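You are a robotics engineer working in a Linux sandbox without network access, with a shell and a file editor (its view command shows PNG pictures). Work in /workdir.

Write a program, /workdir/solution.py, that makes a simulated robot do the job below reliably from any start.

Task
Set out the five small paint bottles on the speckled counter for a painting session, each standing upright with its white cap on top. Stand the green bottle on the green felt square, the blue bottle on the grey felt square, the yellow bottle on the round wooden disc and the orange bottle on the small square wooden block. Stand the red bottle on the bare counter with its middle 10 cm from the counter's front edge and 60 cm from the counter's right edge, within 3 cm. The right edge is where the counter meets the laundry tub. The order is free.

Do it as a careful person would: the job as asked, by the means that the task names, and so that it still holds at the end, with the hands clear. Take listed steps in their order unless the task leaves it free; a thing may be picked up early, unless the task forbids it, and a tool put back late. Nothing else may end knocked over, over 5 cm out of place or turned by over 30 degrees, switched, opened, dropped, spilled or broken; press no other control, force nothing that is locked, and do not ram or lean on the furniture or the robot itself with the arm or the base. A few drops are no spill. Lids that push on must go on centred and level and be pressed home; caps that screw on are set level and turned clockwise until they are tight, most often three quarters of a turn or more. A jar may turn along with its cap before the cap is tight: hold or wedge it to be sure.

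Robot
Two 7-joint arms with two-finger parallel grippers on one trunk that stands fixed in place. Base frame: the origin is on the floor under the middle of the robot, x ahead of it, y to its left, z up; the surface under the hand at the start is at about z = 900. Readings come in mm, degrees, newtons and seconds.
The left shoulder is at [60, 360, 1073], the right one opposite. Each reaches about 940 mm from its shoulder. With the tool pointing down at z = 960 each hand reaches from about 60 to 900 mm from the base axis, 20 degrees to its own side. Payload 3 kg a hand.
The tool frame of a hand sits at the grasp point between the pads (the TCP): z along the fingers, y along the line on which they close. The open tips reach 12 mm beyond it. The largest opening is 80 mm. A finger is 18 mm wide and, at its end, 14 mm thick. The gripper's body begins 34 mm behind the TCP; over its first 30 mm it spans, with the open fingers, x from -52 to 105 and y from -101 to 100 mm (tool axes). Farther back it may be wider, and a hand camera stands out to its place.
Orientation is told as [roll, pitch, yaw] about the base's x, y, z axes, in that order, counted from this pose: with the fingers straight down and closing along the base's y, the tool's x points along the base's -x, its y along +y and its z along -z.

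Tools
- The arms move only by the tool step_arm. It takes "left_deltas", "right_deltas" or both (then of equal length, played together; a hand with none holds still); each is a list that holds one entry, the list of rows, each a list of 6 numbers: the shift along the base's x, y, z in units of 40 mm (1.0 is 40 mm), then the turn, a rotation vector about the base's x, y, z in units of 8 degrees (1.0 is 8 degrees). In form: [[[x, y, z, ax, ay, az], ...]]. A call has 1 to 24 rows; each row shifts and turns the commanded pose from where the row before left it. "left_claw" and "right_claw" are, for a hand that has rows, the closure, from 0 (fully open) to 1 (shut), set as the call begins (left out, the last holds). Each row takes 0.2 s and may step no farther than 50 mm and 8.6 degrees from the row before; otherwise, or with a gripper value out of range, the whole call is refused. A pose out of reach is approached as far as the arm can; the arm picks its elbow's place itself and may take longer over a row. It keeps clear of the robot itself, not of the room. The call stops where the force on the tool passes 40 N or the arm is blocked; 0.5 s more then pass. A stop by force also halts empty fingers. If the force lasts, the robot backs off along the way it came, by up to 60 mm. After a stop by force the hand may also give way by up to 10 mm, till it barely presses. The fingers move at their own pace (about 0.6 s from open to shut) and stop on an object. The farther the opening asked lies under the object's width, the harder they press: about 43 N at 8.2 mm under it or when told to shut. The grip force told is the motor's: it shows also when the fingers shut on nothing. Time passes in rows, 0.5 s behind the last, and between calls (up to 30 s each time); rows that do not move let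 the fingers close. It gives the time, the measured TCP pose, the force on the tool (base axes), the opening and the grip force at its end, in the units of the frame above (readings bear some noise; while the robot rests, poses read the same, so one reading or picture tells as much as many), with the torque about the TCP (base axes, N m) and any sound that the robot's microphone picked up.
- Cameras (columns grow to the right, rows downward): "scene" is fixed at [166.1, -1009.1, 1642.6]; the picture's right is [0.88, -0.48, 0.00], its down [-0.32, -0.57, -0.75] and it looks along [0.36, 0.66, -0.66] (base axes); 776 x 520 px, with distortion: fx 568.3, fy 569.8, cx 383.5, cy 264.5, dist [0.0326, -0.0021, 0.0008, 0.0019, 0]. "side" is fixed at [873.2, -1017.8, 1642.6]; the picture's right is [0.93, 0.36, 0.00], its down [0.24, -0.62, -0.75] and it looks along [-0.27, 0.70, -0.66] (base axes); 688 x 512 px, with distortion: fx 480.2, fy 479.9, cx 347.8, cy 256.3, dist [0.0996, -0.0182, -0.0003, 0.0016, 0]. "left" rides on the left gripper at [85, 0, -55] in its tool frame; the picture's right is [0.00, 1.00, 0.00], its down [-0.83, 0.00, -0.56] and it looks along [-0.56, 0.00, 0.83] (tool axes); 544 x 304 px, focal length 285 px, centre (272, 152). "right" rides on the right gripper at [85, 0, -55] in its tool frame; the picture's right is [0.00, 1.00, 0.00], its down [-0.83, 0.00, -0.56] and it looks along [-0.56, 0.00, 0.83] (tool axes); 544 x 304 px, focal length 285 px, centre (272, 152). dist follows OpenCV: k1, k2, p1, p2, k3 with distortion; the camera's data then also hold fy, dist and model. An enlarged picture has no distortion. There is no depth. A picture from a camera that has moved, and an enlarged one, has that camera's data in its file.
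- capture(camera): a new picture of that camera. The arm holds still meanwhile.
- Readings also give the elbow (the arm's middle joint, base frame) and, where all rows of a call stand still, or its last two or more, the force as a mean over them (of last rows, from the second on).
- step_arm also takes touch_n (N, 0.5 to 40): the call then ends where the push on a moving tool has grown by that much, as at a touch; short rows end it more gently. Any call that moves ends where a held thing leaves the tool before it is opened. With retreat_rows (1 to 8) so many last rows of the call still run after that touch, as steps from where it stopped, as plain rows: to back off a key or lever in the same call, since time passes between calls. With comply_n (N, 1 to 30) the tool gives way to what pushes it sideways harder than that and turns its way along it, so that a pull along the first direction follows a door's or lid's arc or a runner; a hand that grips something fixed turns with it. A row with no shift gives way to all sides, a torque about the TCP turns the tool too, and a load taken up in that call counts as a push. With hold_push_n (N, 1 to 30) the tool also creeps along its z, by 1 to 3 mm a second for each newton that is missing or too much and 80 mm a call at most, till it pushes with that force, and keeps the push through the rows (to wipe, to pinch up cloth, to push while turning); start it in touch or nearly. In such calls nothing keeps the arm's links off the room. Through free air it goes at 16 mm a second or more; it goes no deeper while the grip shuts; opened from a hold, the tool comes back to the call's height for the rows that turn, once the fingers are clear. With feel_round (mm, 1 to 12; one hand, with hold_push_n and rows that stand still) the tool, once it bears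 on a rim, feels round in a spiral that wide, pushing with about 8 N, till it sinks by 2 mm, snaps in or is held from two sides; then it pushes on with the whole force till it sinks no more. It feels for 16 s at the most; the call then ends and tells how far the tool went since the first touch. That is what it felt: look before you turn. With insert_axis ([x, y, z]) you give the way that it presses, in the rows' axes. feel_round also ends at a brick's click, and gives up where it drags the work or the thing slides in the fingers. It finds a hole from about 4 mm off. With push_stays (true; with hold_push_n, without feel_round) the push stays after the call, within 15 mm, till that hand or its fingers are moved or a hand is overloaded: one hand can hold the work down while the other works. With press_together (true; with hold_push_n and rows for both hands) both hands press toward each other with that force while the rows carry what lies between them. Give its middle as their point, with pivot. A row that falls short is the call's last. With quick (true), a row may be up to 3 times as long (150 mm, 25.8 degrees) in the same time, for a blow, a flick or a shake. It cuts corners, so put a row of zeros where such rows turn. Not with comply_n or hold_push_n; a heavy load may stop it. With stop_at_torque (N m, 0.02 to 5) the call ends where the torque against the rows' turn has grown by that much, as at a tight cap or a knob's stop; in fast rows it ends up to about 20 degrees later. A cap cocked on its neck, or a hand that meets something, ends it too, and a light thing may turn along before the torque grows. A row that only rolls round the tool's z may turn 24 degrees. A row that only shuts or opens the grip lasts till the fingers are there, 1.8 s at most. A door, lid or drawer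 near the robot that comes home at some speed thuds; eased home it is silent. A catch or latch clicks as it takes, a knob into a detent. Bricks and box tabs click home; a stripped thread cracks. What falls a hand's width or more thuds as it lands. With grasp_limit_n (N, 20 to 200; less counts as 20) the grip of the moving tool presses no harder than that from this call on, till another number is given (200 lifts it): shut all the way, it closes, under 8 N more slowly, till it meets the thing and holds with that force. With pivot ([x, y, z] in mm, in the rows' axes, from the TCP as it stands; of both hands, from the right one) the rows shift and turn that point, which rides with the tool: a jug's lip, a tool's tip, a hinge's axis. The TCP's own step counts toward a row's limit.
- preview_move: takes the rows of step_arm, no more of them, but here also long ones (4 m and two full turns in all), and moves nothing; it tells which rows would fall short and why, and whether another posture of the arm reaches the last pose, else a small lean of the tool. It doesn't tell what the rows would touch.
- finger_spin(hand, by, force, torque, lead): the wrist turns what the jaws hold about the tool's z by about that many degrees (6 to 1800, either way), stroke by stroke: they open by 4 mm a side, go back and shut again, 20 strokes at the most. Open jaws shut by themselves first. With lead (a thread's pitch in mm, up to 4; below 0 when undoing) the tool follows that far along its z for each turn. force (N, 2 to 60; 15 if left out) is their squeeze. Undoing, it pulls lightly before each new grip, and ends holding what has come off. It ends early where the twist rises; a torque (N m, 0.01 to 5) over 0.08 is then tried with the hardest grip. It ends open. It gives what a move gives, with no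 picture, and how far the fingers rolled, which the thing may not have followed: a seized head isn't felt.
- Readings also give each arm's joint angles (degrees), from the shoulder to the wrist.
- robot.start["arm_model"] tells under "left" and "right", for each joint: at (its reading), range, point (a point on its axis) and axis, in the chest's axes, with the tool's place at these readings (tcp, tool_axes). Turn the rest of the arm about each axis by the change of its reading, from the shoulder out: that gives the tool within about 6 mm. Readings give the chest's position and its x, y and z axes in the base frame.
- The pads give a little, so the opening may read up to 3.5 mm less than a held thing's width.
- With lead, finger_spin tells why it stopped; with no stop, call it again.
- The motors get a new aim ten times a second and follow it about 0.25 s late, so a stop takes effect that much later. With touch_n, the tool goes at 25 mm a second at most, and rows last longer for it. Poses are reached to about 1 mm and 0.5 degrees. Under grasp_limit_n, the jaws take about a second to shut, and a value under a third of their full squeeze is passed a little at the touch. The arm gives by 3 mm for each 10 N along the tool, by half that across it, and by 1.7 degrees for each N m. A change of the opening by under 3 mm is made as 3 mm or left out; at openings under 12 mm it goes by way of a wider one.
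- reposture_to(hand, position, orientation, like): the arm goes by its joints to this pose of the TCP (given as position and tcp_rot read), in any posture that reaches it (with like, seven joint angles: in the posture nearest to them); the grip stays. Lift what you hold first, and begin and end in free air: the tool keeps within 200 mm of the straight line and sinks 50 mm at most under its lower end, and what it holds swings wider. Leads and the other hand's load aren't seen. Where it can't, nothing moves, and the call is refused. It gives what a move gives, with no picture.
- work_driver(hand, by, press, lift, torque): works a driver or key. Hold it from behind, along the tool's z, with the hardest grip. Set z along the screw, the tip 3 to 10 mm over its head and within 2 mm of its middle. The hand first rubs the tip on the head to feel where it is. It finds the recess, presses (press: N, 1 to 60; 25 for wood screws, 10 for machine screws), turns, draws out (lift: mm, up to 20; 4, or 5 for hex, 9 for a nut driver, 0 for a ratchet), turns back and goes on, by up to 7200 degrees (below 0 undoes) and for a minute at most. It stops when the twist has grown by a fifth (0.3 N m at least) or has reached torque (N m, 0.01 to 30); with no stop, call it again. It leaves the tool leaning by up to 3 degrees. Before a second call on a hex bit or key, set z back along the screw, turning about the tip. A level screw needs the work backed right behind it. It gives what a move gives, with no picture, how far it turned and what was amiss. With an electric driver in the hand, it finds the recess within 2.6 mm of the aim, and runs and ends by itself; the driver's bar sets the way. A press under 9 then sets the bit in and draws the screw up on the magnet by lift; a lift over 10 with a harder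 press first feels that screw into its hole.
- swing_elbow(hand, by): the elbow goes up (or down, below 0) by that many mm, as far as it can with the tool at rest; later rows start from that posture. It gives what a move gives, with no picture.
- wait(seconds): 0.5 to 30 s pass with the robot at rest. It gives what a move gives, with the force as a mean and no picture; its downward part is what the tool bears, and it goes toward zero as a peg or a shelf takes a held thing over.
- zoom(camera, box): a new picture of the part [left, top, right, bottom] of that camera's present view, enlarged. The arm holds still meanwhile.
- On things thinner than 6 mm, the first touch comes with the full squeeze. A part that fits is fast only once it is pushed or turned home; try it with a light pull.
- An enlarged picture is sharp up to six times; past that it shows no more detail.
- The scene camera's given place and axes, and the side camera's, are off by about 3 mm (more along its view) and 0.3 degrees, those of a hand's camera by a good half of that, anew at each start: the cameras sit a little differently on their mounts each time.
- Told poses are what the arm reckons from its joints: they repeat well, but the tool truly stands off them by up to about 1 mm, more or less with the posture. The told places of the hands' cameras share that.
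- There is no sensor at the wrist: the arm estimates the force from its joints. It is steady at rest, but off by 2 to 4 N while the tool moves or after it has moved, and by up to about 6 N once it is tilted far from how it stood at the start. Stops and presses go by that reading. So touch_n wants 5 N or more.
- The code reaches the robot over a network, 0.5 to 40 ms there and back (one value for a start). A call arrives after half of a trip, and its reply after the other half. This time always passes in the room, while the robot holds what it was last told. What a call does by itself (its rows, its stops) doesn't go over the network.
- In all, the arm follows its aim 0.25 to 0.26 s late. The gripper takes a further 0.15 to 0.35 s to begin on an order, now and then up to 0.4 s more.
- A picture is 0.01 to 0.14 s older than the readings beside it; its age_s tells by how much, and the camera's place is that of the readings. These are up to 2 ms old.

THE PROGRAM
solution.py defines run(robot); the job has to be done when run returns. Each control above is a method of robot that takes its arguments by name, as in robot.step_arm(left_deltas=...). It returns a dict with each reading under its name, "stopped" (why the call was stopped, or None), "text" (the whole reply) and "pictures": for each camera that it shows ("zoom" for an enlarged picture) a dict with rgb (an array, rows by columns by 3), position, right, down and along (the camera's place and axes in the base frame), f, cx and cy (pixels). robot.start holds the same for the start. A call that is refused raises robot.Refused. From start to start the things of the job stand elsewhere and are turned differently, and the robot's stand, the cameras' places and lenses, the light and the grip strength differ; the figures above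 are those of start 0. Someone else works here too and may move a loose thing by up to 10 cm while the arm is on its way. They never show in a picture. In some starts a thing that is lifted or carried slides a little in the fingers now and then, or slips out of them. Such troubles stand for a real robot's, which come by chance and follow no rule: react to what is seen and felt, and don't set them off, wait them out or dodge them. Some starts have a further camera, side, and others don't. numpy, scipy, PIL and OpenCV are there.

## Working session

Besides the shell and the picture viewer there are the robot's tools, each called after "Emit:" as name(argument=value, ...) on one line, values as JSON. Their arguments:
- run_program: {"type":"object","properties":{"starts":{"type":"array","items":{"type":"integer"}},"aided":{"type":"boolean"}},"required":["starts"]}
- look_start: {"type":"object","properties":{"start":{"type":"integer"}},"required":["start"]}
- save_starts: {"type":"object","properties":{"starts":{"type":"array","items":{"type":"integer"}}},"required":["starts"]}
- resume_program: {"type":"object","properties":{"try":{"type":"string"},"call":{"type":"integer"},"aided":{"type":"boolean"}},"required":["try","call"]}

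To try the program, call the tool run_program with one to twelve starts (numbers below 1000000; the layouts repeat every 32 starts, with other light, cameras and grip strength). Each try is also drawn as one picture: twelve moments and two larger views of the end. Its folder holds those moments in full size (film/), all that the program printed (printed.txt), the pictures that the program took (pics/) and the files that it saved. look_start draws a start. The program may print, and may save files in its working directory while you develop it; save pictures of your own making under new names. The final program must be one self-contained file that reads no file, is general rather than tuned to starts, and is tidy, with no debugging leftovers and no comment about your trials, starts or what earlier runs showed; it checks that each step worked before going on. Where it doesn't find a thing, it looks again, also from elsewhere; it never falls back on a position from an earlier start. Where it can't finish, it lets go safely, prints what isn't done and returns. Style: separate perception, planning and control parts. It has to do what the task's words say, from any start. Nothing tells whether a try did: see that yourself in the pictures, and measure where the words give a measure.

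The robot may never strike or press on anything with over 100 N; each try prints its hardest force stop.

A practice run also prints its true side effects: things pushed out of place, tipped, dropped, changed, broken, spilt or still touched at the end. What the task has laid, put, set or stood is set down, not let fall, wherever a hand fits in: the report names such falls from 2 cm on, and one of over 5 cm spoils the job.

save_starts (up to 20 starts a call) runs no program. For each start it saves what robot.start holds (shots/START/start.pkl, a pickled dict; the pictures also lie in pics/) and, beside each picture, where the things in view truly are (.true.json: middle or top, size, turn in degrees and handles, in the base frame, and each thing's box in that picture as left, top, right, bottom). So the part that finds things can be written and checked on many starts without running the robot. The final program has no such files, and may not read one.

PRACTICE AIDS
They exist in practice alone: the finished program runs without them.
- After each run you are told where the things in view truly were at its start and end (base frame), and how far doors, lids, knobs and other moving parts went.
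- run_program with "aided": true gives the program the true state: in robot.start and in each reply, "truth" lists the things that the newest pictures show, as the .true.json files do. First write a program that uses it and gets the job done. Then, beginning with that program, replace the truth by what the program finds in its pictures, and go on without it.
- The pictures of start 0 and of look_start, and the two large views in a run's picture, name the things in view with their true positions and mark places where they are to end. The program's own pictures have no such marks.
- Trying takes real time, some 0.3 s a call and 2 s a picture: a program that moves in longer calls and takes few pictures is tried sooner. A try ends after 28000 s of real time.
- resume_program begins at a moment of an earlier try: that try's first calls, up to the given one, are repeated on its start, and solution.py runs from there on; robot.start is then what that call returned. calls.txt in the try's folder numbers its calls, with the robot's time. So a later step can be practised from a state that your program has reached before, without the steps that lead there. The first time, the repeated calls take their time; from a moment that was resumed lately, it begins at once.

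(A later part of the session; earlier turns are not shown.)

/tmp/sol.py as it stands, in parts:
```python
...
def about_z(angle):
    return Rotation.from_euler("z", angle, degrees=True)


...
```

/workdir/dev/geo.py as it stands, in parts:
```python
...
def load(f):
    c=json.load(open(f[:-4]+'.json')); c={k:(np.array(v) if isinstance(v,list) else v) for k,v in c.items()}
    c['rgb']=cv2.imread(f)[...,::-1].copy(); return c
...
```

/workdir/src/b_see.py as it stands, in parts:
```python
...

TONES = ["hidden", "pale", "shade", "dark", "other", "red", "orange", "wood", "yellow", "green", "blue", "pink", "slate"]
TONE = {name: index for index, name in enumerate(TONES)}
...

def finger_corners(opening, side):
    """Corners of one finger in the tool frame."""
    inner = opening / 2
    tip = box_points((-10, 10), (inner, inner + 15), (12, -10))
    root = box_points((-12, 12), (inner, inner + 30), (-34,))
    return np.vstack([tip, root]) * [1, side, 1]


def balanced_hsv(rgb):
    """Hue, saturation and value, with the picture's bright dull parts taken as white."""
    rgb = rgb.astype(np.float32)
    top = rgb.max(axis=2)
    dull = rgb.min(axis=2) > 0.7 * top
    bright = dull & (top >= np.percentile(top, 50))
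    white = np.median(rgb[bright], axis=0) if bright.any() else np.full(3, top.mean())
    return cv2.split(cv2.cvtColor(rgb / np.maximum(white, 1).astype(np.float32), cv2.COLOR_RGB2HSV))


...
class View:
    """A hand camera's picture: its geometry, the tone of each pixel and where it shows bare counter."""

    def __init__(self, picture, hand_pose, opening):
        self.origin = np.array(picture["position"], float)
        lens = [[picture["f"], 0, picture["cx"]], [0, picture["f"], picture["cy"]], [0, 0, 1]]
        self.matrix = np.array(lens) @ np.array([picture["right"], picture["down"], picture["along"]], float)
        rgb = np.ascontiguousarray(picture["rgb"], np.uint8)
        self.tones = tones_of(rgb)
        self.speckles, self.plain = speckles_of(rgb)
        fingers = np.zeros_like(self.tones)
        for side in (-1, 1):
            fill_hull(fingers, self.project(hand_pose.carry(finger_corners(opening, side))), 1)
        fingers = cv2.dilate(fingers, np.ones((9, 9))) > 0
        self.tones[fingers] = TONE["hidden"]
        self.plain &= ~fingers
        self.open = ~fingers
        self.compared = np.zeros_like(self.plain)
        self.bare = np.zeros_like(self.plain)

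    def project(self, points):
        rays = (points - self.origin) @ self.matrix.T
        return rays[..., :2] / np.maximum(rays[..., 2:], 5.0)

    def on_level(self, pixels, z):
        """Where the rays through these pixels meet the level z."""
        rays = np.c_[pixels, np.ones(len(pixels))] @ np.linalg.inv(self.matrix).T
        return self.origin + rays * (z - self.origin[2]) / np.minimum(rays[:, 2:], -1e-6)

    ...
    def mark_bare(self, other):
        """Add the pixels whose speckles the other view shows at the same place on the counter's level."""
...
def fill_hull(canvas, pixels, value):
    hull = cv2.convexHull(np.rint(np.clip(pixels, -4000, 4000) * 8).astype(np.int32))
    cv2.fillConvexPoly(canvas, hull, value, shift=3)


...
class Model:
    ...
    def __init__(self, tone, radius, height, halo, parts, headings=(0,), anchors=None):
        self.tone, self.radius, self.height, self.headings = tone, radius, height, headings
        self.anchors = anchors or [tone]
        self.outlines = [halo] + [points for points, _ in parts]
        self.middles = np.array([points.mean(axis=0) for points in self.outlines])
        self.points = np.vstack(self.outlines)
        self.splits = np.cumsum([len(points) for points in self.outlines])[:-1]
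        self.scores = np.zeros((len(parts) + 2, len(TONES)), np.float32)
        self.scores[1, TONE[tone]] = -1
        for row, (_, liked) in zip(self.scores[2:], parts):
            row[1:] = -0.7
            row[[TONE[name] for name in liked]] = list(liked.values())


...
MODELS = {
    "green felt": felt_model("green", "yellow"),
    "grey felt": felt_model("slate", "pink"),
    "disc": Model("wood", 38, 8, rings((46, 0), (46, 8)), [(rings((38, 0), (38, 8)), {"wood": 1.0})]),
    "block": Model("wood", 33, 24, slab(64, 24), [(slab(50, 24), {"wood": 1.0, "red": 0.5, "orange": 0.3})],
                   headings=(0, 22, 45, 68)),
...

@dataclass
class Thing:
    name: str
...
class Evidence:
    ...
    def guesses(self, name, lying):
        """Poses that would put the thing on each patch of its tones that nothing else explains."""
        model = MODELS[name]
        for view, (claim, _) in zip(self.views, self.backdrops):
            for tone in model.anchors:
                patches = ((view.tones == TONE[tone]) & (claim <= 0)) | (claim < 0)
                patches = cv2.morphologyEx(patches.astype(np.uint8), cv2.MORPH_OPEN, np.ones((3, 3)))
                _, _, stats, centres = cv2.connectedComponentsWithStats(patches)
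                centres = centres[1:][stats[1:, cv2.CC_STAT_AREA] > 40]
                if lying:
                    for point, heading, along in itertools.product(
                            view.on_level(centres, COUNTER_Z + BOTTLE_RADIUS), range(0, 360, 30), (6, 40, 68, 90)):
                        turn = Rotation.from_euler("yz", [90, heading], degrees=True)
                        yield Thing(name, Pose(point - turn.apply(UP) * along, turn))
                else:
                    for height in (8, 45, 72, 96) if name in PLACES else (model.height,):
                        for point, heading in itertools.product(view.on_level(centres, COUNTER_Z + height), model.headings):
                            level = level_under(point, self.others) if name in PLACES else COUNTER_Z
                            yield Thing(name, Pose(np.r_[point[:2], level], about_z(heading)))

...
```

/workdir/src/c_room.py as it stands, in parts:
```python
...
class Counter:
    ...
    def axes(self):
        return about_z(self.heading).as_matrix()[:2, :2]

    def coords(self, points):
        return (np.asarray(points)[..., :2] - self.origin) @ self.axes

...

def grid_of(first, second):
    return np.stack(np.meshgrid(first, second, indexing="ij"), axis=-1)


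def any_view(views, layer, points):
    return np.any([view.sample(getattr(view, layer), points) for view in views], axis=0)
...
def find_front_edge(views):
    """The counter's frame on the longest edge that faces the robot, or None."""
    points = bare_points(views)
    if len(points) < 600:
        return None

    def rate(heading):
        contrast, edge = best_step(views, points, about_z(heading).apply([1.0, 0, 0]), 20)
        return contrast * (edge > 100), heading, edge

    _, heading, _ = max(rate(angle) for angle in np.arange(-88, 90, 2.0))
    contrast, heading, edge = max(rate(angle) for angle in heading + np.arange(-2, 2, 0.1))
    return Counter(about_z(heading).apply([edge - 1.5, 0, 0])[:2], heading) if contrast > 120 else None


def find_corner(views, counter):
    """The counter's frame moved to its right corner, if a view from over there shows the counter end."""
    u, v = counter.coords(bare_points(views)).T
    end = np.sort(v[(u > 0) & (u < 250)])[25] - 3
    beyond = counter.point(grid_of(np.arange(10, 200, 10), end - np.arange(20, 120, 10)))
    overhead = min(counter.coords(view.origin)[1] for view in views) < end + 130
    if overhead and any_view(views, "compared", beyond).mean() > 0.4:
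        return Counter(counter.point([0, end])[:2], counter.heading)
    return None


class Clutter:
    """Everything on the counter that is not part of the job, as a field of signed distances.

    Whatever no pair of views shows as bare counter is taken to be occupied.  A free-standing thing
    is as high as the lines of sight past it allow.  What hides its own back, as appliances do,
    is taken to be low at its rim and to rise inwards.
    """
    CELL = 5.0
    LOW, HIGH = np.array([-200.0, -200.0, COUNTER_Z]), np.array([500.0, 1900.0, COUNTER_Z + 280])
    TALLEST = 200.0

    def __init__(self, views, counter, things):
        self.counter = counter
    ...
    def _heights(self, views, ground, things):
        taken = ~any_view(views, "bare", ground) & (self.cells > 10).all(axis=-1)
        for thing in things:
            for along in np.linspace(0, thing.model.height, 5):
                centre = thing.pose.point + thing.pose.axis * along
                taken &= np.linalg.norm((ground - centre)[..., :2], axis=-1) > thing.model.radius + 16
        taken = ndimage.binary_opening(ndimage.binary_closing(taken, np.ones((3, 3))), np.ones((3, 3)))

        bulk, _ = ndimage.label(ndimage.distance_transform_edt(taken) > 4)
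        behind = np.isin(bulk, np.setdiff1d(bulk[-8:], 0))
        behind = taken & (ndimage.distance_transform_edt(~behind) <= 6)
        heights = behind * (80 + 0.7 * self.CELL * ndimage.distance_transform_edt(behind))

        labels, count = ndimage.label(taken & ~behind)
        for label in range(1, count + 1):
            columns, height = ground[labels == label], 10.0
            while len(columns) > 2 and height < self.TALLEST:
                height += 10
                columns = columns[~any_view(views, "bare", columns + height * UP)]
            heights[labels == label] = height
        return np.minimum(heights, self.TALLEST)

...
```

View /workdir/dev/s1.png

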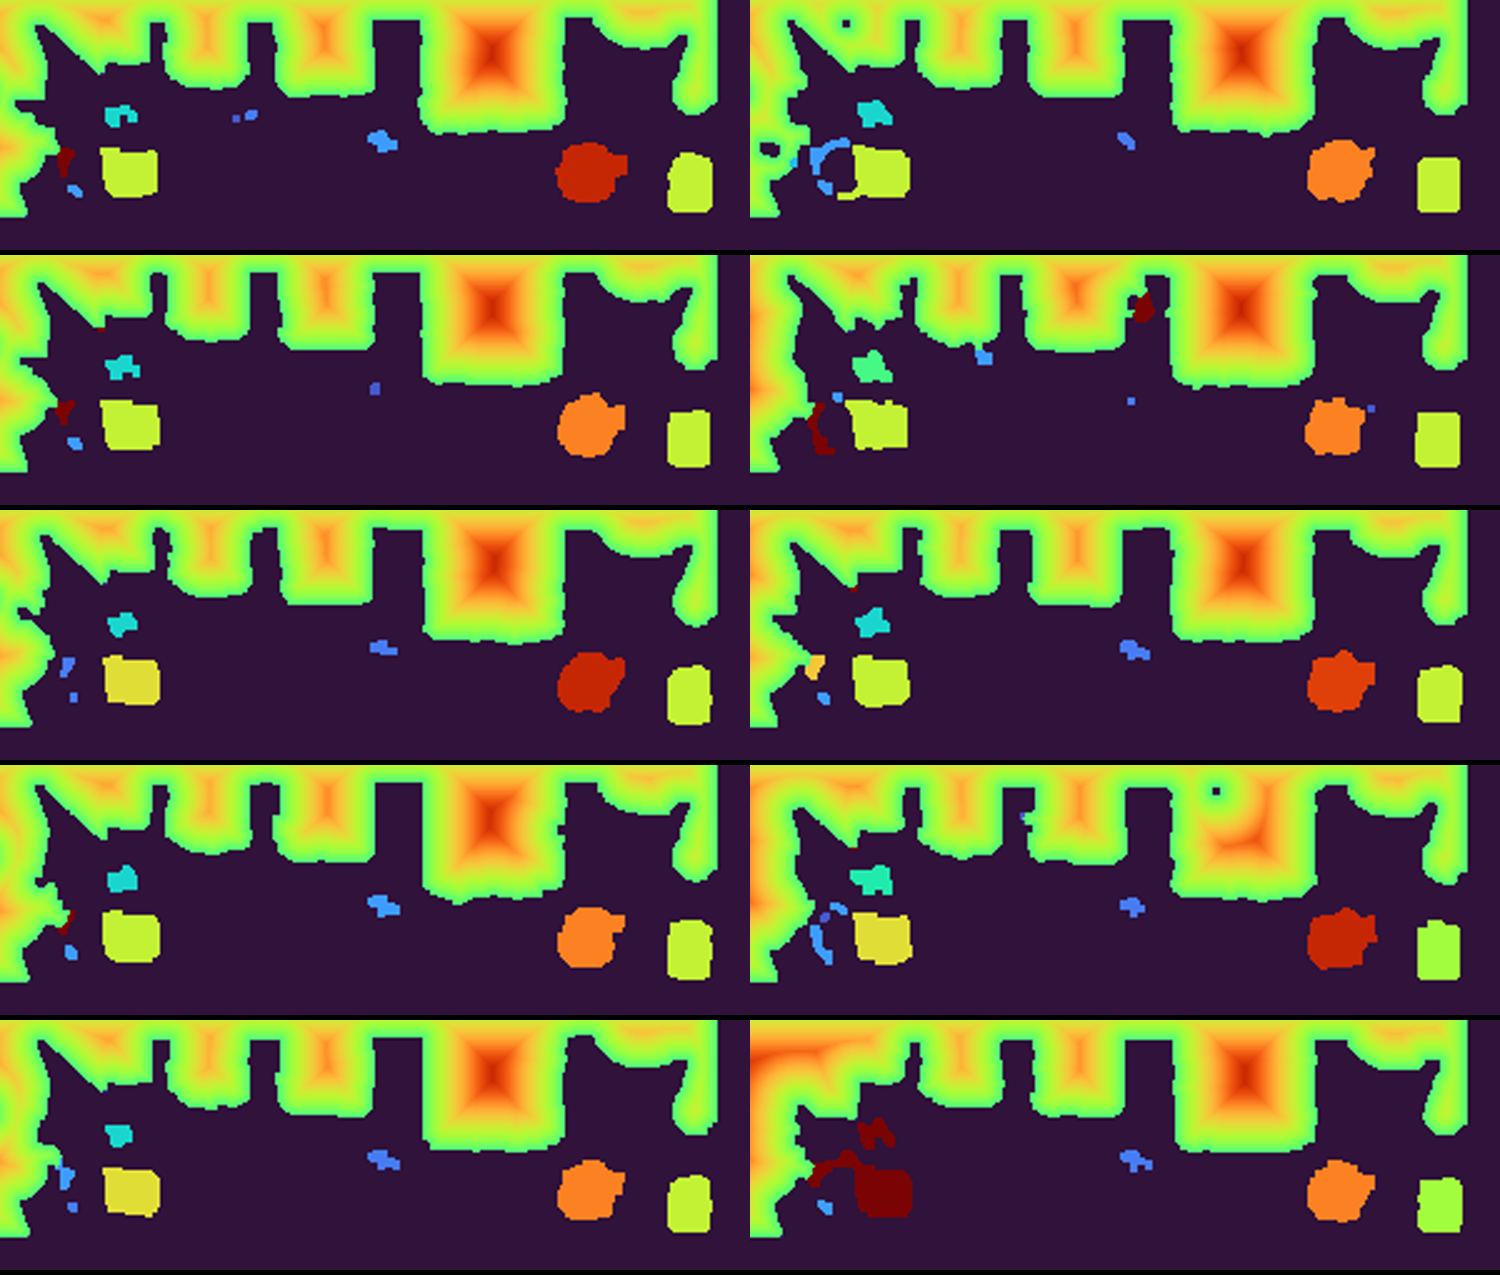

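```bash
cd /workdir; cat > src/a_head.py <<'E'
"""Set five paint bottles out on their places on the counter.

Perception turns hand-camera pictures into the counter's edges, the poses of the job's things
and a map of everything else.  Planning picks arm, grip and route.  Control moves the arms,
checks every step and looks again whenever the world is not as expected.

Lengths are in mm, angles in degrees, forces in N.  Points are in the base frame, except
"counter coordinates": u runs back from the front edge, v leftwards from the right edge.
"""
import heapq
import itertools
from collections import Counter as Tally
from dataclasses import dataclass, replace
from functools import cached_property

import cv2
import numpy as np
from scipy import ndimage, sparse
from scipy.sparse.csgraph import dijkstra
from scipy.spatial.transform import Rotation

# --------------------------------------------------------------------------------------------
# The job, the robot and some geometry
# --------------------------------------------------------------------------------------------

COUNTER_Z = 900.0
PLACES = {"yellow": "disc", "green": "green felt", "blue": "grey felt", "red": None, "orange": "block"}
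TOLERANCES = {"yellow": 12.0, "green": 15.0, "blue": 15.0, "red": 22.0, "orange": 7.5}
RED_SPOT = np.array([100.0, 600.0])
BOTTLE_RADIUS, BOTTLE_HEIGHT = 16.5, 98.0
SIDES = {"left": 1, "right": -1}
UP = np.array([0.0, 0.0, 1.0])


@dataclass(frozen=True)
class Pose:
    """A point, pitched about y and then yawed about z.

    For a thing it is the middle of its base, with z along its height.  For a hand it is the grasp
    point, with z up the wrist, y along the closing line and the camera on the side of -x.
    """
    point: np.ndarray
    yaw: float = 0.0
    pitch: float = 0.0

    @cached_property
    def matrix(self):
        (cy, cp), (sy, sp) = (part(np.radians([self.yaw, self.pitch])) for part in (np.cos, np.sin))
        return np.array([[cy * cp, -sy, cy * sp], [sy * cp, cy, sy * sp], [-sp, 0, cp]])

    def carry(self, points):
        return np.asarray(points, float) @ self.matrix.T + self.point

    def along(self, length):
        return self.point + self.matrix[:, 2] * length

    def moved_to(self, point):
        return replace(self, point=np.asarray(point, float))

    def at_height(self, z):
        return self.moved_to([*self.point[:2], z])


def subdivide(path, step, turn):
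    """The poses after the path's first one, at most this many mm and degrees apart."""
    poses = []
    for a, b in zip(path, path[1:]):
        angle = np.hypot(b.yaw - a.yaw, b.pitch - a.pitch)
        count = max(1, int(np.ceil(max(np.linalg.norm(b.point - a.point) / step, angle / turn) - 1e-6)))
        poses += [Pose(a.point + t * (b.point - a.point), a.yaw + t * (b.yaw - a.yaw), a.pitch + t * (b.pitch - a.pitch))
                  for t in np.arange(1, count + 1) / count]
    return poses


def direction(angle):
    return np.array([np.cos(np.radians(angle)), np.sin(np.radians(angle)), 0.0])


def bearing(vector):
    return float(np.degrees(np.arctan2(vector[1], vector[0])))


def wrapped(angle, middle=0.0):
    return (angle - middle + 180) % 360 - 180 + middle


def flat_distance(a, b):
    return np.linalg.norm(np.asarray(a)[..., :2] - np.asarray(b)[..., :2], axis=-1)


def box_points(xs, ys, zs):
    return np.array(list(itertools.product(xs, ys, zs)), float)


def grid_of(first, second):
    return np.stack(np.meshgrid(first, second, indexing="ij"), axis=-1)


def shoulder(hand):
    return np.array([60.0, 360.0 * SIDES[hand], 1073.0])


E
python - <<'E'
s=open('/workdir/src/b_see.py').read()
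a=s.index('def finger_corners'); b=s.index('def balanced_hsv')
s=s[:a]+'''def finger_corners(opening, side):
    """Corners of one finger in the hand's frame."""
    inner = opening / 2
    tip = box_points((-10, 10), (inner, inner + 15), (-12, 10))
    root = box_points((-12, 12), (inner, inner + 30), (34,))
    return np.vstack([tip, root]) * [1, side, 1]


'''+s[b:]
a=s.index('@dataclass\nclass Thing')
s=s[:a]+'''@dataclass(frozen=True)
class Thing:
    name: str
    pose: Pose

    @property
    def model(self):
        return MODELS[self.name]

    @property
    def is_bottle(self):
        return self.name in PLACES

    @property
    def is_flat(self):
        return self.model.height < 10

    @property
    def upright(self):
        return abs(self.pose.pitch) < 8

    @property
    def middle(self):
        return self.pose.along(self.model.height / 2)

    def nudged(self, move):
        """The thing shifted by move[:3], and yawed and pitched about its middle by move[3:]."""
        turned = Pose(self.middle + move[:3], self.pose.yaw + move[3], self.pose.pitch + move[4])
        return Thing(self.name, turned.moved_to(turned.along(-self.model.height / 2)))

    def distance(self, points):
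        """Signed distance to the cylinder round the thing."""
        local = (points - self.middle) @ self.pose.matrix
        out = np.hypot(local[..., 0], local[..., 1]) - self.model.radius
        over = np.abs(local[..., 2]) - self.model.height / 2
        return np.hypot(np.maximum(out, 0), np.maximum(over, 0)) + np.minimum(np.maximum(out, over), 0)

    def depth_in(self, view):
        """Orders things from front to back; flat things lie behind all else."""
        return np.linalg.norm(self.middle - view.origin) + 1000 * self.is_flat

    def draw(self, view):
        """The window of the picture that the thing covers and the part seen in each pixel, or None."""
        pixels = view.project(self.pose.carry(self.model.points))
        low = np.maximum(np.floor(pixels.min(axis=0)), 0).astype(int)
        high = np.minimum(np.ceil(pixels.max(axis=0)) + 1, view.tones.shape[::-1]).astype(int)
        if (high <= low).any():
            return None
        canvas = np.zeros((high - low)[::-1], np.uint8)
        outlines = np.split(pixels - low, self.model.splits)
        ranges = np.linalg.norm(self.pose.carry(self.model.middles[1:]) - view.origin, axis=1)
        for part in (0, *(np.argsort(-ranges) + 1)):
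            fill_hull(canvas, outlines[part], int(part) + 1)
        return np.s_[low[1]:high[1], low[0]:high[0]], canvas


def level_under(point, things):
    """The height of what a bottle would stand on at this point."""
    heights = [thing.model.height for thing in things
               if not thing.is_bottle and flat_distance(point, thing.middle) < thing.model.radius - 4]
    return COUNTER_Z + max(heights, default=0)


class Evidence:
    """Judges poses of one thing against some views, given where the other things are."""
    X, Y, Z, YAW, PITCH = np.diag([1, 1, 1, 1.5, 1.5])

    def __init__(self, views, others):
        self.views, self.others = views, others
        self.backdrops = [self._backdrop(view) for view in views]

    def _backdrop(self, view):
        """For each pixel, the score of the foremost other thing there and that thing's depth."""
        claim = np.zeros(view.tones.shape, np.float32)
        depth = np.full(view.tones.shape, np.inf, np.float32)
        for thing in sorted(self.others, key=lambda other: -other.depth_in(view)):
            drawn = thing.draw(view)
            if drawn:
                window, parts = drawn
                solid = parts > 1
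                claim[window][solid] = thing.model.scores[parts, view.tones[window]][solid]
                depth[window][solid] = thing.depth_in(view)
        return claim, depth

    def _pixels(self, thing):
        """For each view: part, tone and rival score of the thing's pixels that nothing hides."""
        for view, (claim, depth) in zip(self.views, self.backdrops):
            drawn = thing.draw(view)
            if drawn:
                window, parts = drawn
                shown = np.where(parts > 1, depth[window] > thing.depth_in(view), (parts > 0) & np.isinf(depth[window]))
                shown &= view.open[window]
                yield parts[shown], view.tones[window][shown], claim[window][shown]

    def gain(self, thing):
        """How much better the pictures are explained with the thing there than without it."""
        return sum(float((thing.model.scores[parts, tones] - claim).sum()) for parts, tones, claim in self._pixels(thing))

    def match(self, thing):
        """The share of fitting pixels in the thing's worst part, and how many of its pixels are in view."""
        scores = thing.model.scores
        counts = np.zeros(scores.shape)
        for parts, tones, _ in self._pixels(thing):
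            np.add.at(counts, (parts, tones), 1)
        totals = counts.sum(axis=1)
        shares = ((counts * (scores >= 0)).sum(axis=1) + 40) / (totals + 40)
        return float(shares[1:].min()), int(totals[2:].sum())

    def confirms(self, thing):
        share, pixels = self.match(thing)
        return share > 0.6 and pixels > 500 and self.gain(thing) > 0.15 * pixels

    def refine(self, thing, moves=None, steps=(6, 3, 1.5, 0.7)):
        """Climb to the best pose nearby; unless told other moves, the thing slides and turns on its level."""
        if moves is None:
            moves = [self.X, self.Y] + [self.YAW] * (len(thing.model.headings) > 1 or not thing.upright)
        best = self.gain(thing)
        for step in steps:
            for _ in range(12):
                before = best
                for move, signed in itertools.product(moves, (step, -step)):
                    trial = thing.nudged(move * signed)
                    gain = self.gain(trial)
                    if gain > best:
                        thing, best = trial, gain
                if best == before:
                    break
        return thing

    def _guesses(self, name, pitch):
        """Poses that would put some part of the thing on each patch of its tones that nothing else explains."""
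        model = MODELS[name]
        alongs = (6, 40, 68, 92) if name in PLACES else (model.height,)
        headings = range(0, 360, 30) if pitch else model.headings
        for (view, (claim, _)), tone in itertools.product(zip(self.views, self.backdrops), model.anchors):
            patches = ((view.tones == TONE[tone]) & (claim <= 0)) | (claim < 0)
            patches = cv2.morphologyEx(patches.astype(np.uint8), cv2.MORPH_OPEN, np.ones((3, 3)))
            _, _, stats, centres = cv2.connectedComponentsWithStats(patches)
            centres = centres[1:][stats[1:, cv2.CC_STAT_AREA] > 40]
            for along, heading in itertools.product(alongs, headings):
                pose = Pose((COUNTER_Z + model.radius * np.sin(np.radians(pitch))) * UP, heading, pitch)
                anchor = pose.along(along)
                for point in view.on_level(centres, anchor[2]):
                    foot = pose.point + point - anchor
                    if name in PLACES:
                        foot[2] += level_under(point, self.others) - COUNTER_Z
                    yield Thing(name, pose.moved_to(foot))

    def _candidates(self, name, pitch, allowed):
        """The few best poses that start out at this pitch."""
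        distinct = {}
        for guess in self._guesses(name, pitch):
            if allowed(guess.middle):
                distinct.setdefault((guess.pose.yaw, *np.rint(guess.pose.point / 8)), guess)
        moves = [self.X, self.Y, self.Z, self.YAW, self.PITCH] if 0 < pitch < 90 else None
        promising = sorted(distinct.values(), key=self.gain, reverse=True)[:8]
        rough = sorted((self.refine(guess, moves, (6, 3)) for guess in promising), key=self.gain, reverse=True)
        return [self.refine(thing, moves, (1.5, 0.7)) for thing in rough[:3]]

    def search(self, name, allowed, pitches=(0,)):
        """The best confirmed pose of the thing at an allowed place, or None.

        A bottle is taken to stand or lie level unless a slanted pose explains the pictures clearly better.
        """
        found = [(self.gain(thing) * (0.85 if 0 < pitch < 90 else 1), thing) for pitch in pitches
                 for thing in self._candidates(name, pitch, allowed) if self.confirms(thing)]
        if not found:
            return None
        _, thing = max(found, key=lambda entry: entry[0])
        if thing.pose.pitch < 0:
            thing = Thing(name, Pose(thing.pose.point, thing.pose.yaw + 180, -thing.pose.pitch))
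        return thing


'''
s=s.replace('TONES = ["hidden", "pale"','TONES = ["pale"').replace('''        self.tones[fingers] = TONE["hidden"]
        self.plain &= ~fingers
        self.open = ~fingers
''','''        self.plain &= self.open
''').replace("fingers = cv2.dilate(fingers, np.ones((9, 9))) > 0","self.open = cv2.dilate(fingers, np.ones((9, 9))) == 0").replace("row[1:] = -0.7","row[:] = -0.7")
s=s.replace("patches = ((view.tones == TONE[tone]) & (claim <= 0)) | (claim < 0)","patches = view.open & (((view.tones == TONE[tone]) & (claim <= 0)) | (claim < 0))")
s=s.replace('''    def __init__(self, picture, hand_pose, opening):
''','''    def __init__(self, picture, hand, hand_pose, opening):
        self.hand = hand
''')
open('/workdir/src/b_see.py','w').write(s)

s=open('/workdir/src/c_room.py').read()
s=s.replace('''def grid_of(first, second):
    return np.stack(np.meshgrid(first, second, indexing="ij"), axis=-1)


''','')
s=s.replace("return about_z(self.heading).as_matrix()[:2, :2]","return Pose(UP, self.heading).matrix[:2, :2]")
s=s.replace("about_z(heading).apply([1.0, 0, 0])","direction(heading)").replace("about_z(heading).apply([edge - 1.5, 0, 0])[:2]","direction(heading)[:2] * (edge - 1.5)")
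s=s.replace("centre = thing.pose.point + thing.pose.axis * along\n                taken &= np.linalg.norm((ground - centre)[..., :2], axis=-1) > thing.model.radius + 16","taken &= flat_distance(ground, thing.pose.along(along)) > thing.model.radius + 16")
s=s.replace('''            heights[labels == label] = height
''','''            width = np.sqrt(np.count_nonzero(labels == label)) * self.CELL
            heights[labels == label] = min(1.25 * height, 2.5 * width) if height > 45 else 0
''')
s=s.replace('''    is as high as the lines of sight past it allow.  What hides''','''    is a little higher than the lines of sight past it allow, for glass and thin parts do not
    block them; what they show to be flat is a mark on the counter.  What hides''')
s=s.replace('''    """The counter's frame moved to its right corner, if a view from over there shows the counter end."""''','''    """The counter's frame moved to its right corner, or None if the views do not show the counter end."""''')
s=s.replace('''    overhead = min(counter.coords(view.origin)[1] for view in views) < end + 130
    if overhead and any_view''','''    if any_view''')
open('/workdir/src/c_room.py','w').write(s)
E
cat > src/d_plan.py <<'E'
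# --------------------------------------------------------------------------------------------
# Planning: the hand and its reach
# --------------------------------------------------------------------------------------------

OPENING = 60.0      # between the pads, before a grip and after it
APPROACH = 60.0     # the straight run along the fingers to and from a grip
TRAVEL_Z = COUNTER_Z + 215
TIGHTEST = -12.0    # the least room (see Scene.room) with which a move is still tried, by touch
CAMERA_MOUNT = np.array([-85.0, 0.0, 55.0])


def spheres(*groups):
    return np.vstack([points for points, _ in groups]), np.concatenate([np.full(len(p), r) for p, r in groups])


HAND = spheres((box_points((-4, 4), (-37, 37), (-5, 8)), 7),
               (box_points((0,), (-45, 45), (22,)), 14),
               (box_points((-24, 0, 24), np.linspace(-93, 93, 13), (42, 70, 95)), 8),
               (box_points((44,), (-30, 0, 30), (42, 70, 95)), 8),
               (box_points((-45, -65, -85, -98), (-15, 15), (46, 70)), 9),
               (box_points((0,), (0,), (150, 200, 250)), 62))


def stretch(hand, pose):
    """The distance from shoulder to wrist."""
    return np.linalg.norm(pose.along(210) - shoulder(hand))


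def unwound(hand, point, yaw):
    """The yaw, counted the way round that the arm's last joint can turn to it."""
    return wrapped(yaw, bearing(point - shoulder(hand)) - 55 * SIDES[hand])


def strain(hand, pose):
    """How awkward a pose is for this arm; infinite if it is plainly out of reach."""
    twist = SIDES[hand] * (pose.yaw - bearing(pose.point - shoulder(hand)))
    length = stretch(hand, pose)
    if not (280 < length < 810 and -200 < twist < 95):
        return np.inf
    return max(0, length - 700) / 7 + (twist / 60) ** 2


def backed(pose):
    return pose.moved_to(pose.along(APPROACH))


def overhead(hand, pose):
    """The pose raised until the whole hand is above all things, and drawn in if the arm is short of it there."""
    points, radii = HAND
    lowest = (pose.carry(points)[:, 2] - radii).min()
    if lowest >= TRAVEL_Z:
        return pose
    pose = pose.at_height(pose.point[2] + TRAVEL_Z - lowest)
    inward = direction(bearing(shoulder(hand) - pose.point))
    return pose.moved_to(pose.point + inward * np.clip(stretch(hand, pose) - 780, 0, 70))


def travel(hand, start, end):
    """A path for the empty hand: up, across and down."""
    return [overhead(hand, start), overhead(hand, end), end]


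def parking_pose(hand):
    return Pose(shoulder(hand) + [270, 140 * SIDES[hand], 177])


def lookouts(counter, v):
    """Hands and poses, best first, from which a camera sees the counter's front strip at v."""
    hands = sorted(SIDES, key=lambda hand: flat_distance(shoulder(hand), counter.point([0, v])))
    for hand, (u, pitch) in itertools.product(hands, ((0, 12), (-30, 6), (-70, 0), (-120, -8))):
        camera = Pose(counter.point([u, v], COUNTER_Z + 340), counter.heading, pitch)
        pose = camera.moved_to(camera.carry(-CAMERA_MOUNT))
        if stretch(hand, pose) < 830:
            yield hand, pose


# --------------------------------------------------------------------------------------------
# Planning: moving one bottle
# --------------------------------------------------------------------------------------------

@dataclass
class Scene:
    """What is believed about the counter and the things on it."""
    counter: Counter
    clutter: Clutter
    things: dict
    corner_found: bool

    def others(self, name):
        return [thing for thing in self.things.values() if thing.name != name]

    def goal(self, name):
        """Where the bottle's foot belongs, or None if that is not known."""
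        if PLACES[name] is None:
            return self.counter.point(RED_SPOT) if self.corner_found else None
        support = self.things.get(PLACES[name])
        return support and support.pose.along(support.model.height)

    def in_place(self, name):
        bottle, goal = self.things.get(name), self.goal(name)
        return (bottle is not None and goal is not None and bottle.upright
                and flat_distance(bottle.middle, goal) < TOLERANCES[name])

    def room(self, points, radii, name):
        """The least room round each set of spheres, the named bottle aside.

        The job's own things are measured far better than the clutter, so a gap to them counts
        for more; touching one scores TIGHTEST.
        """
        room = self.clutter.distance(points) - radii
        for thing in self.others(name):
            if not thing.is_flat:
                room = np.minimum(room, 3 * (thing.distance(points) - radii) + TIGHTEST)
        return room.min(axis=-1)

    def hand_room(self, poses, name):
        points, radii = HAND
        points = np.array([pose.carry(points) for pose in poses])
        above = (points[..., 2] - radii).min(axis=-1) > COUNTER_Z + 3
        return np.where(above, self.room(points, radii, name), -np.inf)

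    def standing_gap(self, point, name):
        """The gap on the counter round a bottle stood at this point, its own support aside."""
        own = PLACES[name] and self.things.get(PLACES[name])
        gaps = [flat_distance(point, thing.pose.along(along)) - thing.model.radius
                for thing in self.others(name) for along in np.linspace(0, thing.model.height, 5)
                if thing.is_bottle or not (own and flat_distance(point, own.middle) < 10)]
        return min(gaps, default=np.inf) - BOTTLE_RADIUS


@dataclass(frozen=True)
class Grip:
    """How a bottle is held: how far from its foot, and at what pitch the hand is when the bottle stands."""
    along: float
    pitch: float

    def bottle(self, name, hand_pose):
        """The bottle in a hand at this pose."""
        pose = replace(hand_pose, pitch=hand_pose.pitch - self.pitch)
        return Thing(name, pose.moved_to(pose.along(-self.along)))

    def point_on(self, bottle):
        point = bottle.pose.along(self.along)
        return np.r_[point[:2], max(point[2], COUNTER_Z + 20)]


@dataclass(frozen=True)
class Transfer:
    name: str
    hand: str
    grip: Grip
    pick: Pose
    carry: list
    place: Pose

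    def reach_in(self, start):
        return travel(self.hand, start, backed(self.pick)) + [self.pick]

    def reach_out(self):
        return self.carry + [self.place, backed(self.place), overhead(self.hand, backed(self.place))]


def crowding(room):
    return np.where(room > TIGHTEST, np.maximum(0, 24 - room) ** 2 / 12, np.inf)


def picks_of(bottle, hand, keep_lying):
    """Grips and hand poses for the bottle.  One that is not upright is held in the plane of its slant."""
    if bottle.upright:
        options = [(Grip(73, pitch), yaw, pitch) for pitch in (0, -15, -30) for yaw in range(0, 360, 10)]
    else:
        slant = bottle.pose.pitch
        grips = [Grip(45, -slant), Grip(45, slant)] if keep_lying else [Grip(70, 0), Grip(70, -25), Grip(68, -50)]
        options = [(grip, bottle.pose.yaw + yaw, grip.pitch + sign * slant)
                   for grip in grips for yaw, sign in ((0, 1), (180, -1))]
    for grip, yaw, pitch in options:
        if abs(pitch) < 48:
            point = grip.point_on(bottle)
            yield grip, Pose(point, unwound(hand, point, yaw), pitch)


def low_route(scene, name, start, end, foot_z):
    """The way for a hanging bottle between two points: round other things and away from the front edge."""
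    ends = scene.counter.coords(np.array([start, end]))
    us = np.arange(min(20, ends[:, 0].min()), 380, 5.0)
    vs = np.arange(ends[:, 1].min() - 120, ends[:, 1].max() + 120, 5.0)
    cells = grid_of(us, vs).reshape(-1, 2)
    points, radii = spheres((box_points((0,), (0,), (16, 45)), BOTTLE_RADIUS), (box_points((0,), (0,), (85,)), 30))
    room = scene.room(scene.counter.point(cells, foot_z)[:, None] + points, radii, name)
    toll = 1 + (np.maximum(0, 45 - room) / 10) ** 2 + (np.maximum(0, 80 - cells[:, 0]) / 30) ** 2

    index = np.arange(len(cells)).reshape(len(us), len(vs))
    links = [(index[:-1], index[1:]), (index[:, :-1], index[:, 1:]),
             (index[:-1, :-1], index[1:, 1:]), (index[:-1, 1:], index[1:, :-1])]
    a, b = (np.concatenate([link[side].ravel() for link in links]) for side in (0, 1))
    graph = sparse.csr_matrix(((toll[a] + toll[b]) * flat_distance(cells[a], cells[b]), (a, b)), (len(cells),) * 2)
    first, last = (int(flat_distance(cells, point).argmin()) for point in ends)
    _, before = dijkstra(graph, directed=False, indices=last, return_predecessors=True)
    chain = [first]
    while chain[-1] != last:
        chain.append(before[chain[-1]])
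    smooth = ndimage.uniform_filter1d(cells[chain], 5, axis=0, mode="nearest")
    return scene.counter.point(np.vstack([ends[0], smooth[3:-2:3], ends[1]]))


class Planner:
    """Proposes ways to move one bottle, the easiest first."""
    LIFTS = (45, 85, 135)

    def __init__(self, scene, name, barred):
        self.scene, self.name, self.barred = scene, name, barred
        self.bottle = scene.things[name]
        self.routes = {}

    def to_goal(self):
        """Transfers onto the bottle's own place, none if it lies or that place is taken."""
        goal = self.scene.goal(self.name)
        if goal is None or self.bottle.pose.pitch > 25:
            return []
        spots = [(goal, 0)]
        if PLACES[self.name] is None:
            spots += [(goal + offset * direction(angle), offset) for offset in (8, 16) for angle in range(0, 360, 60)]
        gaps = [self.scene.standing_gap(spot, self.name) for spot, _ in spots]
        return self._transfers([(spot, cost + 2 * max(0, 20 - gap)) for (spot, cost), gap in zip(spots, gaps) if gap > 4])

    def to_spare_spot(self, keep_lying=False):
        """Transfers to a free spot from which the bottle's place is easier to reach."""
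        scene, here = self.scene, self.bottle.middle
        goals = {name: goal for name in PLACES if (goal := scene.goal(name)) is not None}
        goal = goals.get(self.name, here)
        next_hand = min(SIDES, key=lambda hand: flat_distance(shoulder(hand), goal))
        spots = []
        offsets = np.arange(-480, 481, 30) + scene.counter.coords(here)[1]
        for spot in scene.counter.point(grid_of(np.arange(70, 221, 30), offsets)).reshape(-1, 3):
            gap = min(scene.standing_gap(spot, self.name), scene.clutter.distance(spot[None] + 20 * UP)[0] - BOTTLE_RADIUS,
                      *(flat_distance(spot, point) - 45 for point in goals.values()))
            if gap > (40 if keep_lying else 15) and (flat_distance(spot, here) > 50 or not self.bottle.upright):
                onward = max(0, flat_distance(spot, shoulder(next_hand)) - 680) / 3
                spots.append((spot, (flat_distance(here, spot) + flat_distance(spot, goal)) / 30 + onward + max(0, 50 - gap) / 4))
        return self._transfers(sorted(spots, key=lambda entry: entry[1])[:30], keep_lying)

    def _costs(self, hand, poses):
        """How hard it is for this hand to go into each of these poses and out again."""
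        costs = np.array([max(strain(hand, pose), strain(hand, backed(pose))) for pose in poses])
        for index, pose in enumerate(poses):
            if any(flat_distance(pose.point, bar.point) < 15 and abs(pose.yaw - bar.yaw) < 25 for bar in self.barred):
                costs[index] += 60
        near = np.flatnonzero(np.isfinite(costs))
        if len(near):
            runs = [poses[i].moved_to(poses[i].along(length)) for i in near for length in (0, APPROACH / 2, APPROACH)]
            costs[near] += crowding(self.scene.hand_room(runs, self.name).reshape(-1, 3).min(axis=1))
        return costs

    def _righting_cost(self, bottle):
        """How hard it would be to pick this lying bottle up for standing it."""
        return min((self._costs(hand, [pose])[0] for hand in SIDES for _, pose in picks_of(bottle, hand, False)),
                   default=np.inf)

    def _places(self, hand, grip, spots, keep_lying):
        """The cheapest hand poses that put the bottle down on the spots, with their costs."""
        height, pitch = (20, 0) if keep_lying else (grip.along, grip.pitch)
        options = [(Pose(spot + height * UP, unwound(hand, spot, yaw), pitch), cost)
                   for spot, cost in spots for yaw in range(0, 360, 10 if len(spots) < 15 else 20)]
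        costs = self._costs(hand, [pose for pose, _ in options]) + [cost for _, cost in options]
        for index in np.flatnonzero(np.isfinite(costs)) if keep_lying else ():
            laid = grip.bottle(self.name, options[index][0]).pose
            laid = Pose(laid.point - 3 * UP, laid.yaw + 180 * (laid.pitch < 0), 90)
            costs[index] += self._righting_cost(Thing(self.name, laid))
        return [(options[i][0], costs[i]) for i in np.argsort(costs)[:40] if np.isfinite(costs[i])]

    def _transfers(self, spots, keep_lying=False):
        """Yields costs and transfers, carried as low as is clear."""
        queue, order = [], itertools.count()
        for hand in SIDES if spots else ():
            picks = list(picks_of(self.bottle, hand, keep_lying))
            places = {}
            for (grip, pick), pick_cost in zip(picks, self._costs(hand, [pose for _, pose in picks])):
                if np.isfinite(pick_cost):
                    if grip not in places:
                        places[grip] = self._places(hand, grip, spots, keep_lying)
                    for place, place_cost in places[grip]:
                        cost = pick_cost + place_cost + abs(place.yaw - pick.yaw) / 30 + abs(pick.pitch)
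                        queue.append((cost, next(order), 0, Transfer(self.name, hand, grip, pick, [], place)))
        heapq.heapify(queue)
        for _ in range(400):
            if not queue:
                return
            cost, _, attempt, transfer = heapq.heappop(queue)
            carry = self._carry(transfer, self.LIFTS[attempt])
            if carry:
                yield cost, replace(transfer, carry=carry)
            elif attempt + 1 < len(self.LIFTS):
                heapq.heappush(queue, (cost + 10, next(order), attempt + 1, transfer))

    def _carry(self, transfer, lift):
        """The poses from above the pick to above the place, or None if hand or bottle would lack room."""
        pick, place, grip = transfer.pick, transfer.place, transfer.grip
        z = max(pick.point[2], place.point[2]) + lift
        key = (*pick.point[:2].round(), *place.point[:2].round(), round(z))
        if key not in self.routes:
            self.routes[key] = low_route(self.scene, self.name, pick.point, place.point, z - grip.along)
        route = self.routes[key]
        carry = [Pose(np.r_[point[:2], z], pick.yaw + t * (place.yaw - pick.yaw), pick.pitch + t * (place.pitch - pick.pitch))
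                 for point, t in zip(route, np.linspace(0, 1, len(route)))]
        poses = [pick] + subdivide([pick, *carry, place], 15, 8)
        axes = np.array([grip.bottle(self.name, pose).pose.carry(box_points((0,), (0,), (16, 40, 64, 86))) for pose in poses])
        bottle_room = self.scene.room(axes, BOTTLE_RADIUS, self.name)
        for room in (self.scene.hand_room(poses, self.name), bottle_room):
            if room.min() < min(12, room[0], room[-1]) - 2:
                return None
        return carry


E
cat > src/e_act.py <<'E'
# --------------------------------------------------------------------------------------------
# Control: one arm
# --------------------------------------------------------------------------------------------

class Interrupted(Exception):
    """A step did not go as planned."""


class Arm:
    def __init__(self, robot, hand):
        self.robot, self.hand = robot, hand
        self.reading = robot.start

    @property
    def pose(self):
        point = np.array(self.reading[self.hand + "_position"], float)
        _, pitch, yaw = self.reading[self.hand + "_tcp_rot"]
        return Pose(point, unwound(self.hand, point, yaw), pitch)

    @property
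    def opening(self):
        return self.reading[self.hand + "_width"]

    @property
    def holding(self):
        return 15 < self.opening < 40

    def _rows(self, poses):
        point = self.pose.point
        turn = Rotation.from_euler("xyz", self.reading[self.hand + "_tcp_rot"], degrees=True)
        rows = []
        for pose in poses:
            aim = Rotation.from_matrix(pose.matrix)
            rows.append([*((pose.point - point) / 40), *((aim * turn.inv()).as_rotvec(degrees=True) / 8)])
            point, turn = pose.point, aim
        return {self.hand + "_deltas": [np.array(rows).tolist()]}

    def reaches(self, path):
        """Whether the arm can follow the whole path from where it is."""
        poses = subdivide([self.pose, *path], 300, 45)
        while len(poses) > 24:
            corners = [np.linalg.norm(a.point - 2 * b.point + c.point) + abs(c.yaw - a.yaw) + flat_distance(a.point, c.point) / 10
                       for a, b, c in zip(poses, poses[1:], poses[2:])]
            del poses[int(np.argmin(corners)) + 1]
        try:
            return "fall short" not in self.robot.preview_move(**self._rows(poses))["text"]
        except self.robot.Refused:
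            return False

    def _step(self, poses, **options):
        try:
            self.reading = self.robot.step_arm(**self._rows(poses), **options)
        except self.robot.Refused as refusal:
            raise Interrupted(f"a move was refused: {refusal}") from None
        return self.reading["stopped"]

    def follow(self, path, step=40):
        poses = subdivide([self.pose, *path], step, 7)
        for first in range(0, len(poses), 24):
            part = poses[first:first + 24]
            stopped = self._step(part)
            if stopped or np.linalg.norm(self.pose.point - part[-1].point) > 10:
                raise Interrupted(stopped or "the arm fell short")

    def feel_towards(self, pose, step, force):
        """Creep towards the pose until the hand meets something; tells whether it did."""
        poses = subdivide([self.pose, pose], step, 3)
        return any(self._step(poses[first:first + 24], touch_n=force) for first in range(0, len(poses), 24))

    def set_fingers(self, opening):
        self.reading = self.robot.step_arm(**{self.hand + "_deltas": [[[0.0] * 6]], self.hand + "_claw": 1 - opening / 80})
        self.pause(0.5)

    def pause(self, seconds):
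        self.reading = self.robot.wait(seconds=seconds)

    def look(self):
        picture = self.robot.capture(camera=self.hand)["pictures"][self.hand]
        return View(picture, self.hand, self.pose, self.opening)


# --------------------------------------------------------------------------------------------
# Control: the job
# --------------------------------------------------------------------------------------------

SURVEY_STEP = 110
ATTEMPTS = 9


class Job:
    def __init__(self, robot):
        self.arms = {hand: Arm(robot, hand) for hand in SIDES}
        self.scene = None
        self.span = (0, 0)          # the stretch of v that the survey covered
        self.attempts = Tally()
        self.barred = []            # hand poses at which a step has failed
        self.doubted = set()        # things that are not where they were believed to be
        self.cleared = set()        # things that were doubted for nothing since the last bottle was set down
        self.dropped = set()        # bottles that have yet to be set down properly

    # ---- getting about

    def use(self, hand):
        """This arm, with the other one out of its way."""
        for arm in self.arms.values():
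            parked = parking_pose(arm.hand)
            if arm.hand != hand and np.linalg.norm(arm.pose.point - parked.point) > 30:
                arm.follow(travel(arm.hand, arm.pose, parked))
        return self.arms[hand]

    def look_from_above(self, counter, v):
        """A view of the counter's front strip at v, or None if no arm gets there."""
        for hand, pose in lookouts(counter, v):
            arm = self.use(hand)
            path = travel(hand, arm.pose, pose)
            if arm.reaches(path):
                if arm.opening < OPENING - 5:
                    arm.set_fingers(OPENING)
                arm.follow(path)
                return arm.look()
        return None

    # ---- the survey

    def survey(self):
        """Find the counter's edges, the job's things and the clutter."""
        views = []
        counter = self.find_counter(views)
        middle = counter.coords(shoulder("right"))[1] + 2 * SURVEY_STEP
        corner = None
        for v in np.arange(middle, middle - 1600, -SURVEY_STEP):
            if not add_view(views, self.look_from_above(counter, v)):
                break
            counter = find_front_edge(views) or counter
            corner = find_corner(views, counter)
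            if corner and corner.coords(views[-1].origin)[1] < 130:
                break

        things = {}
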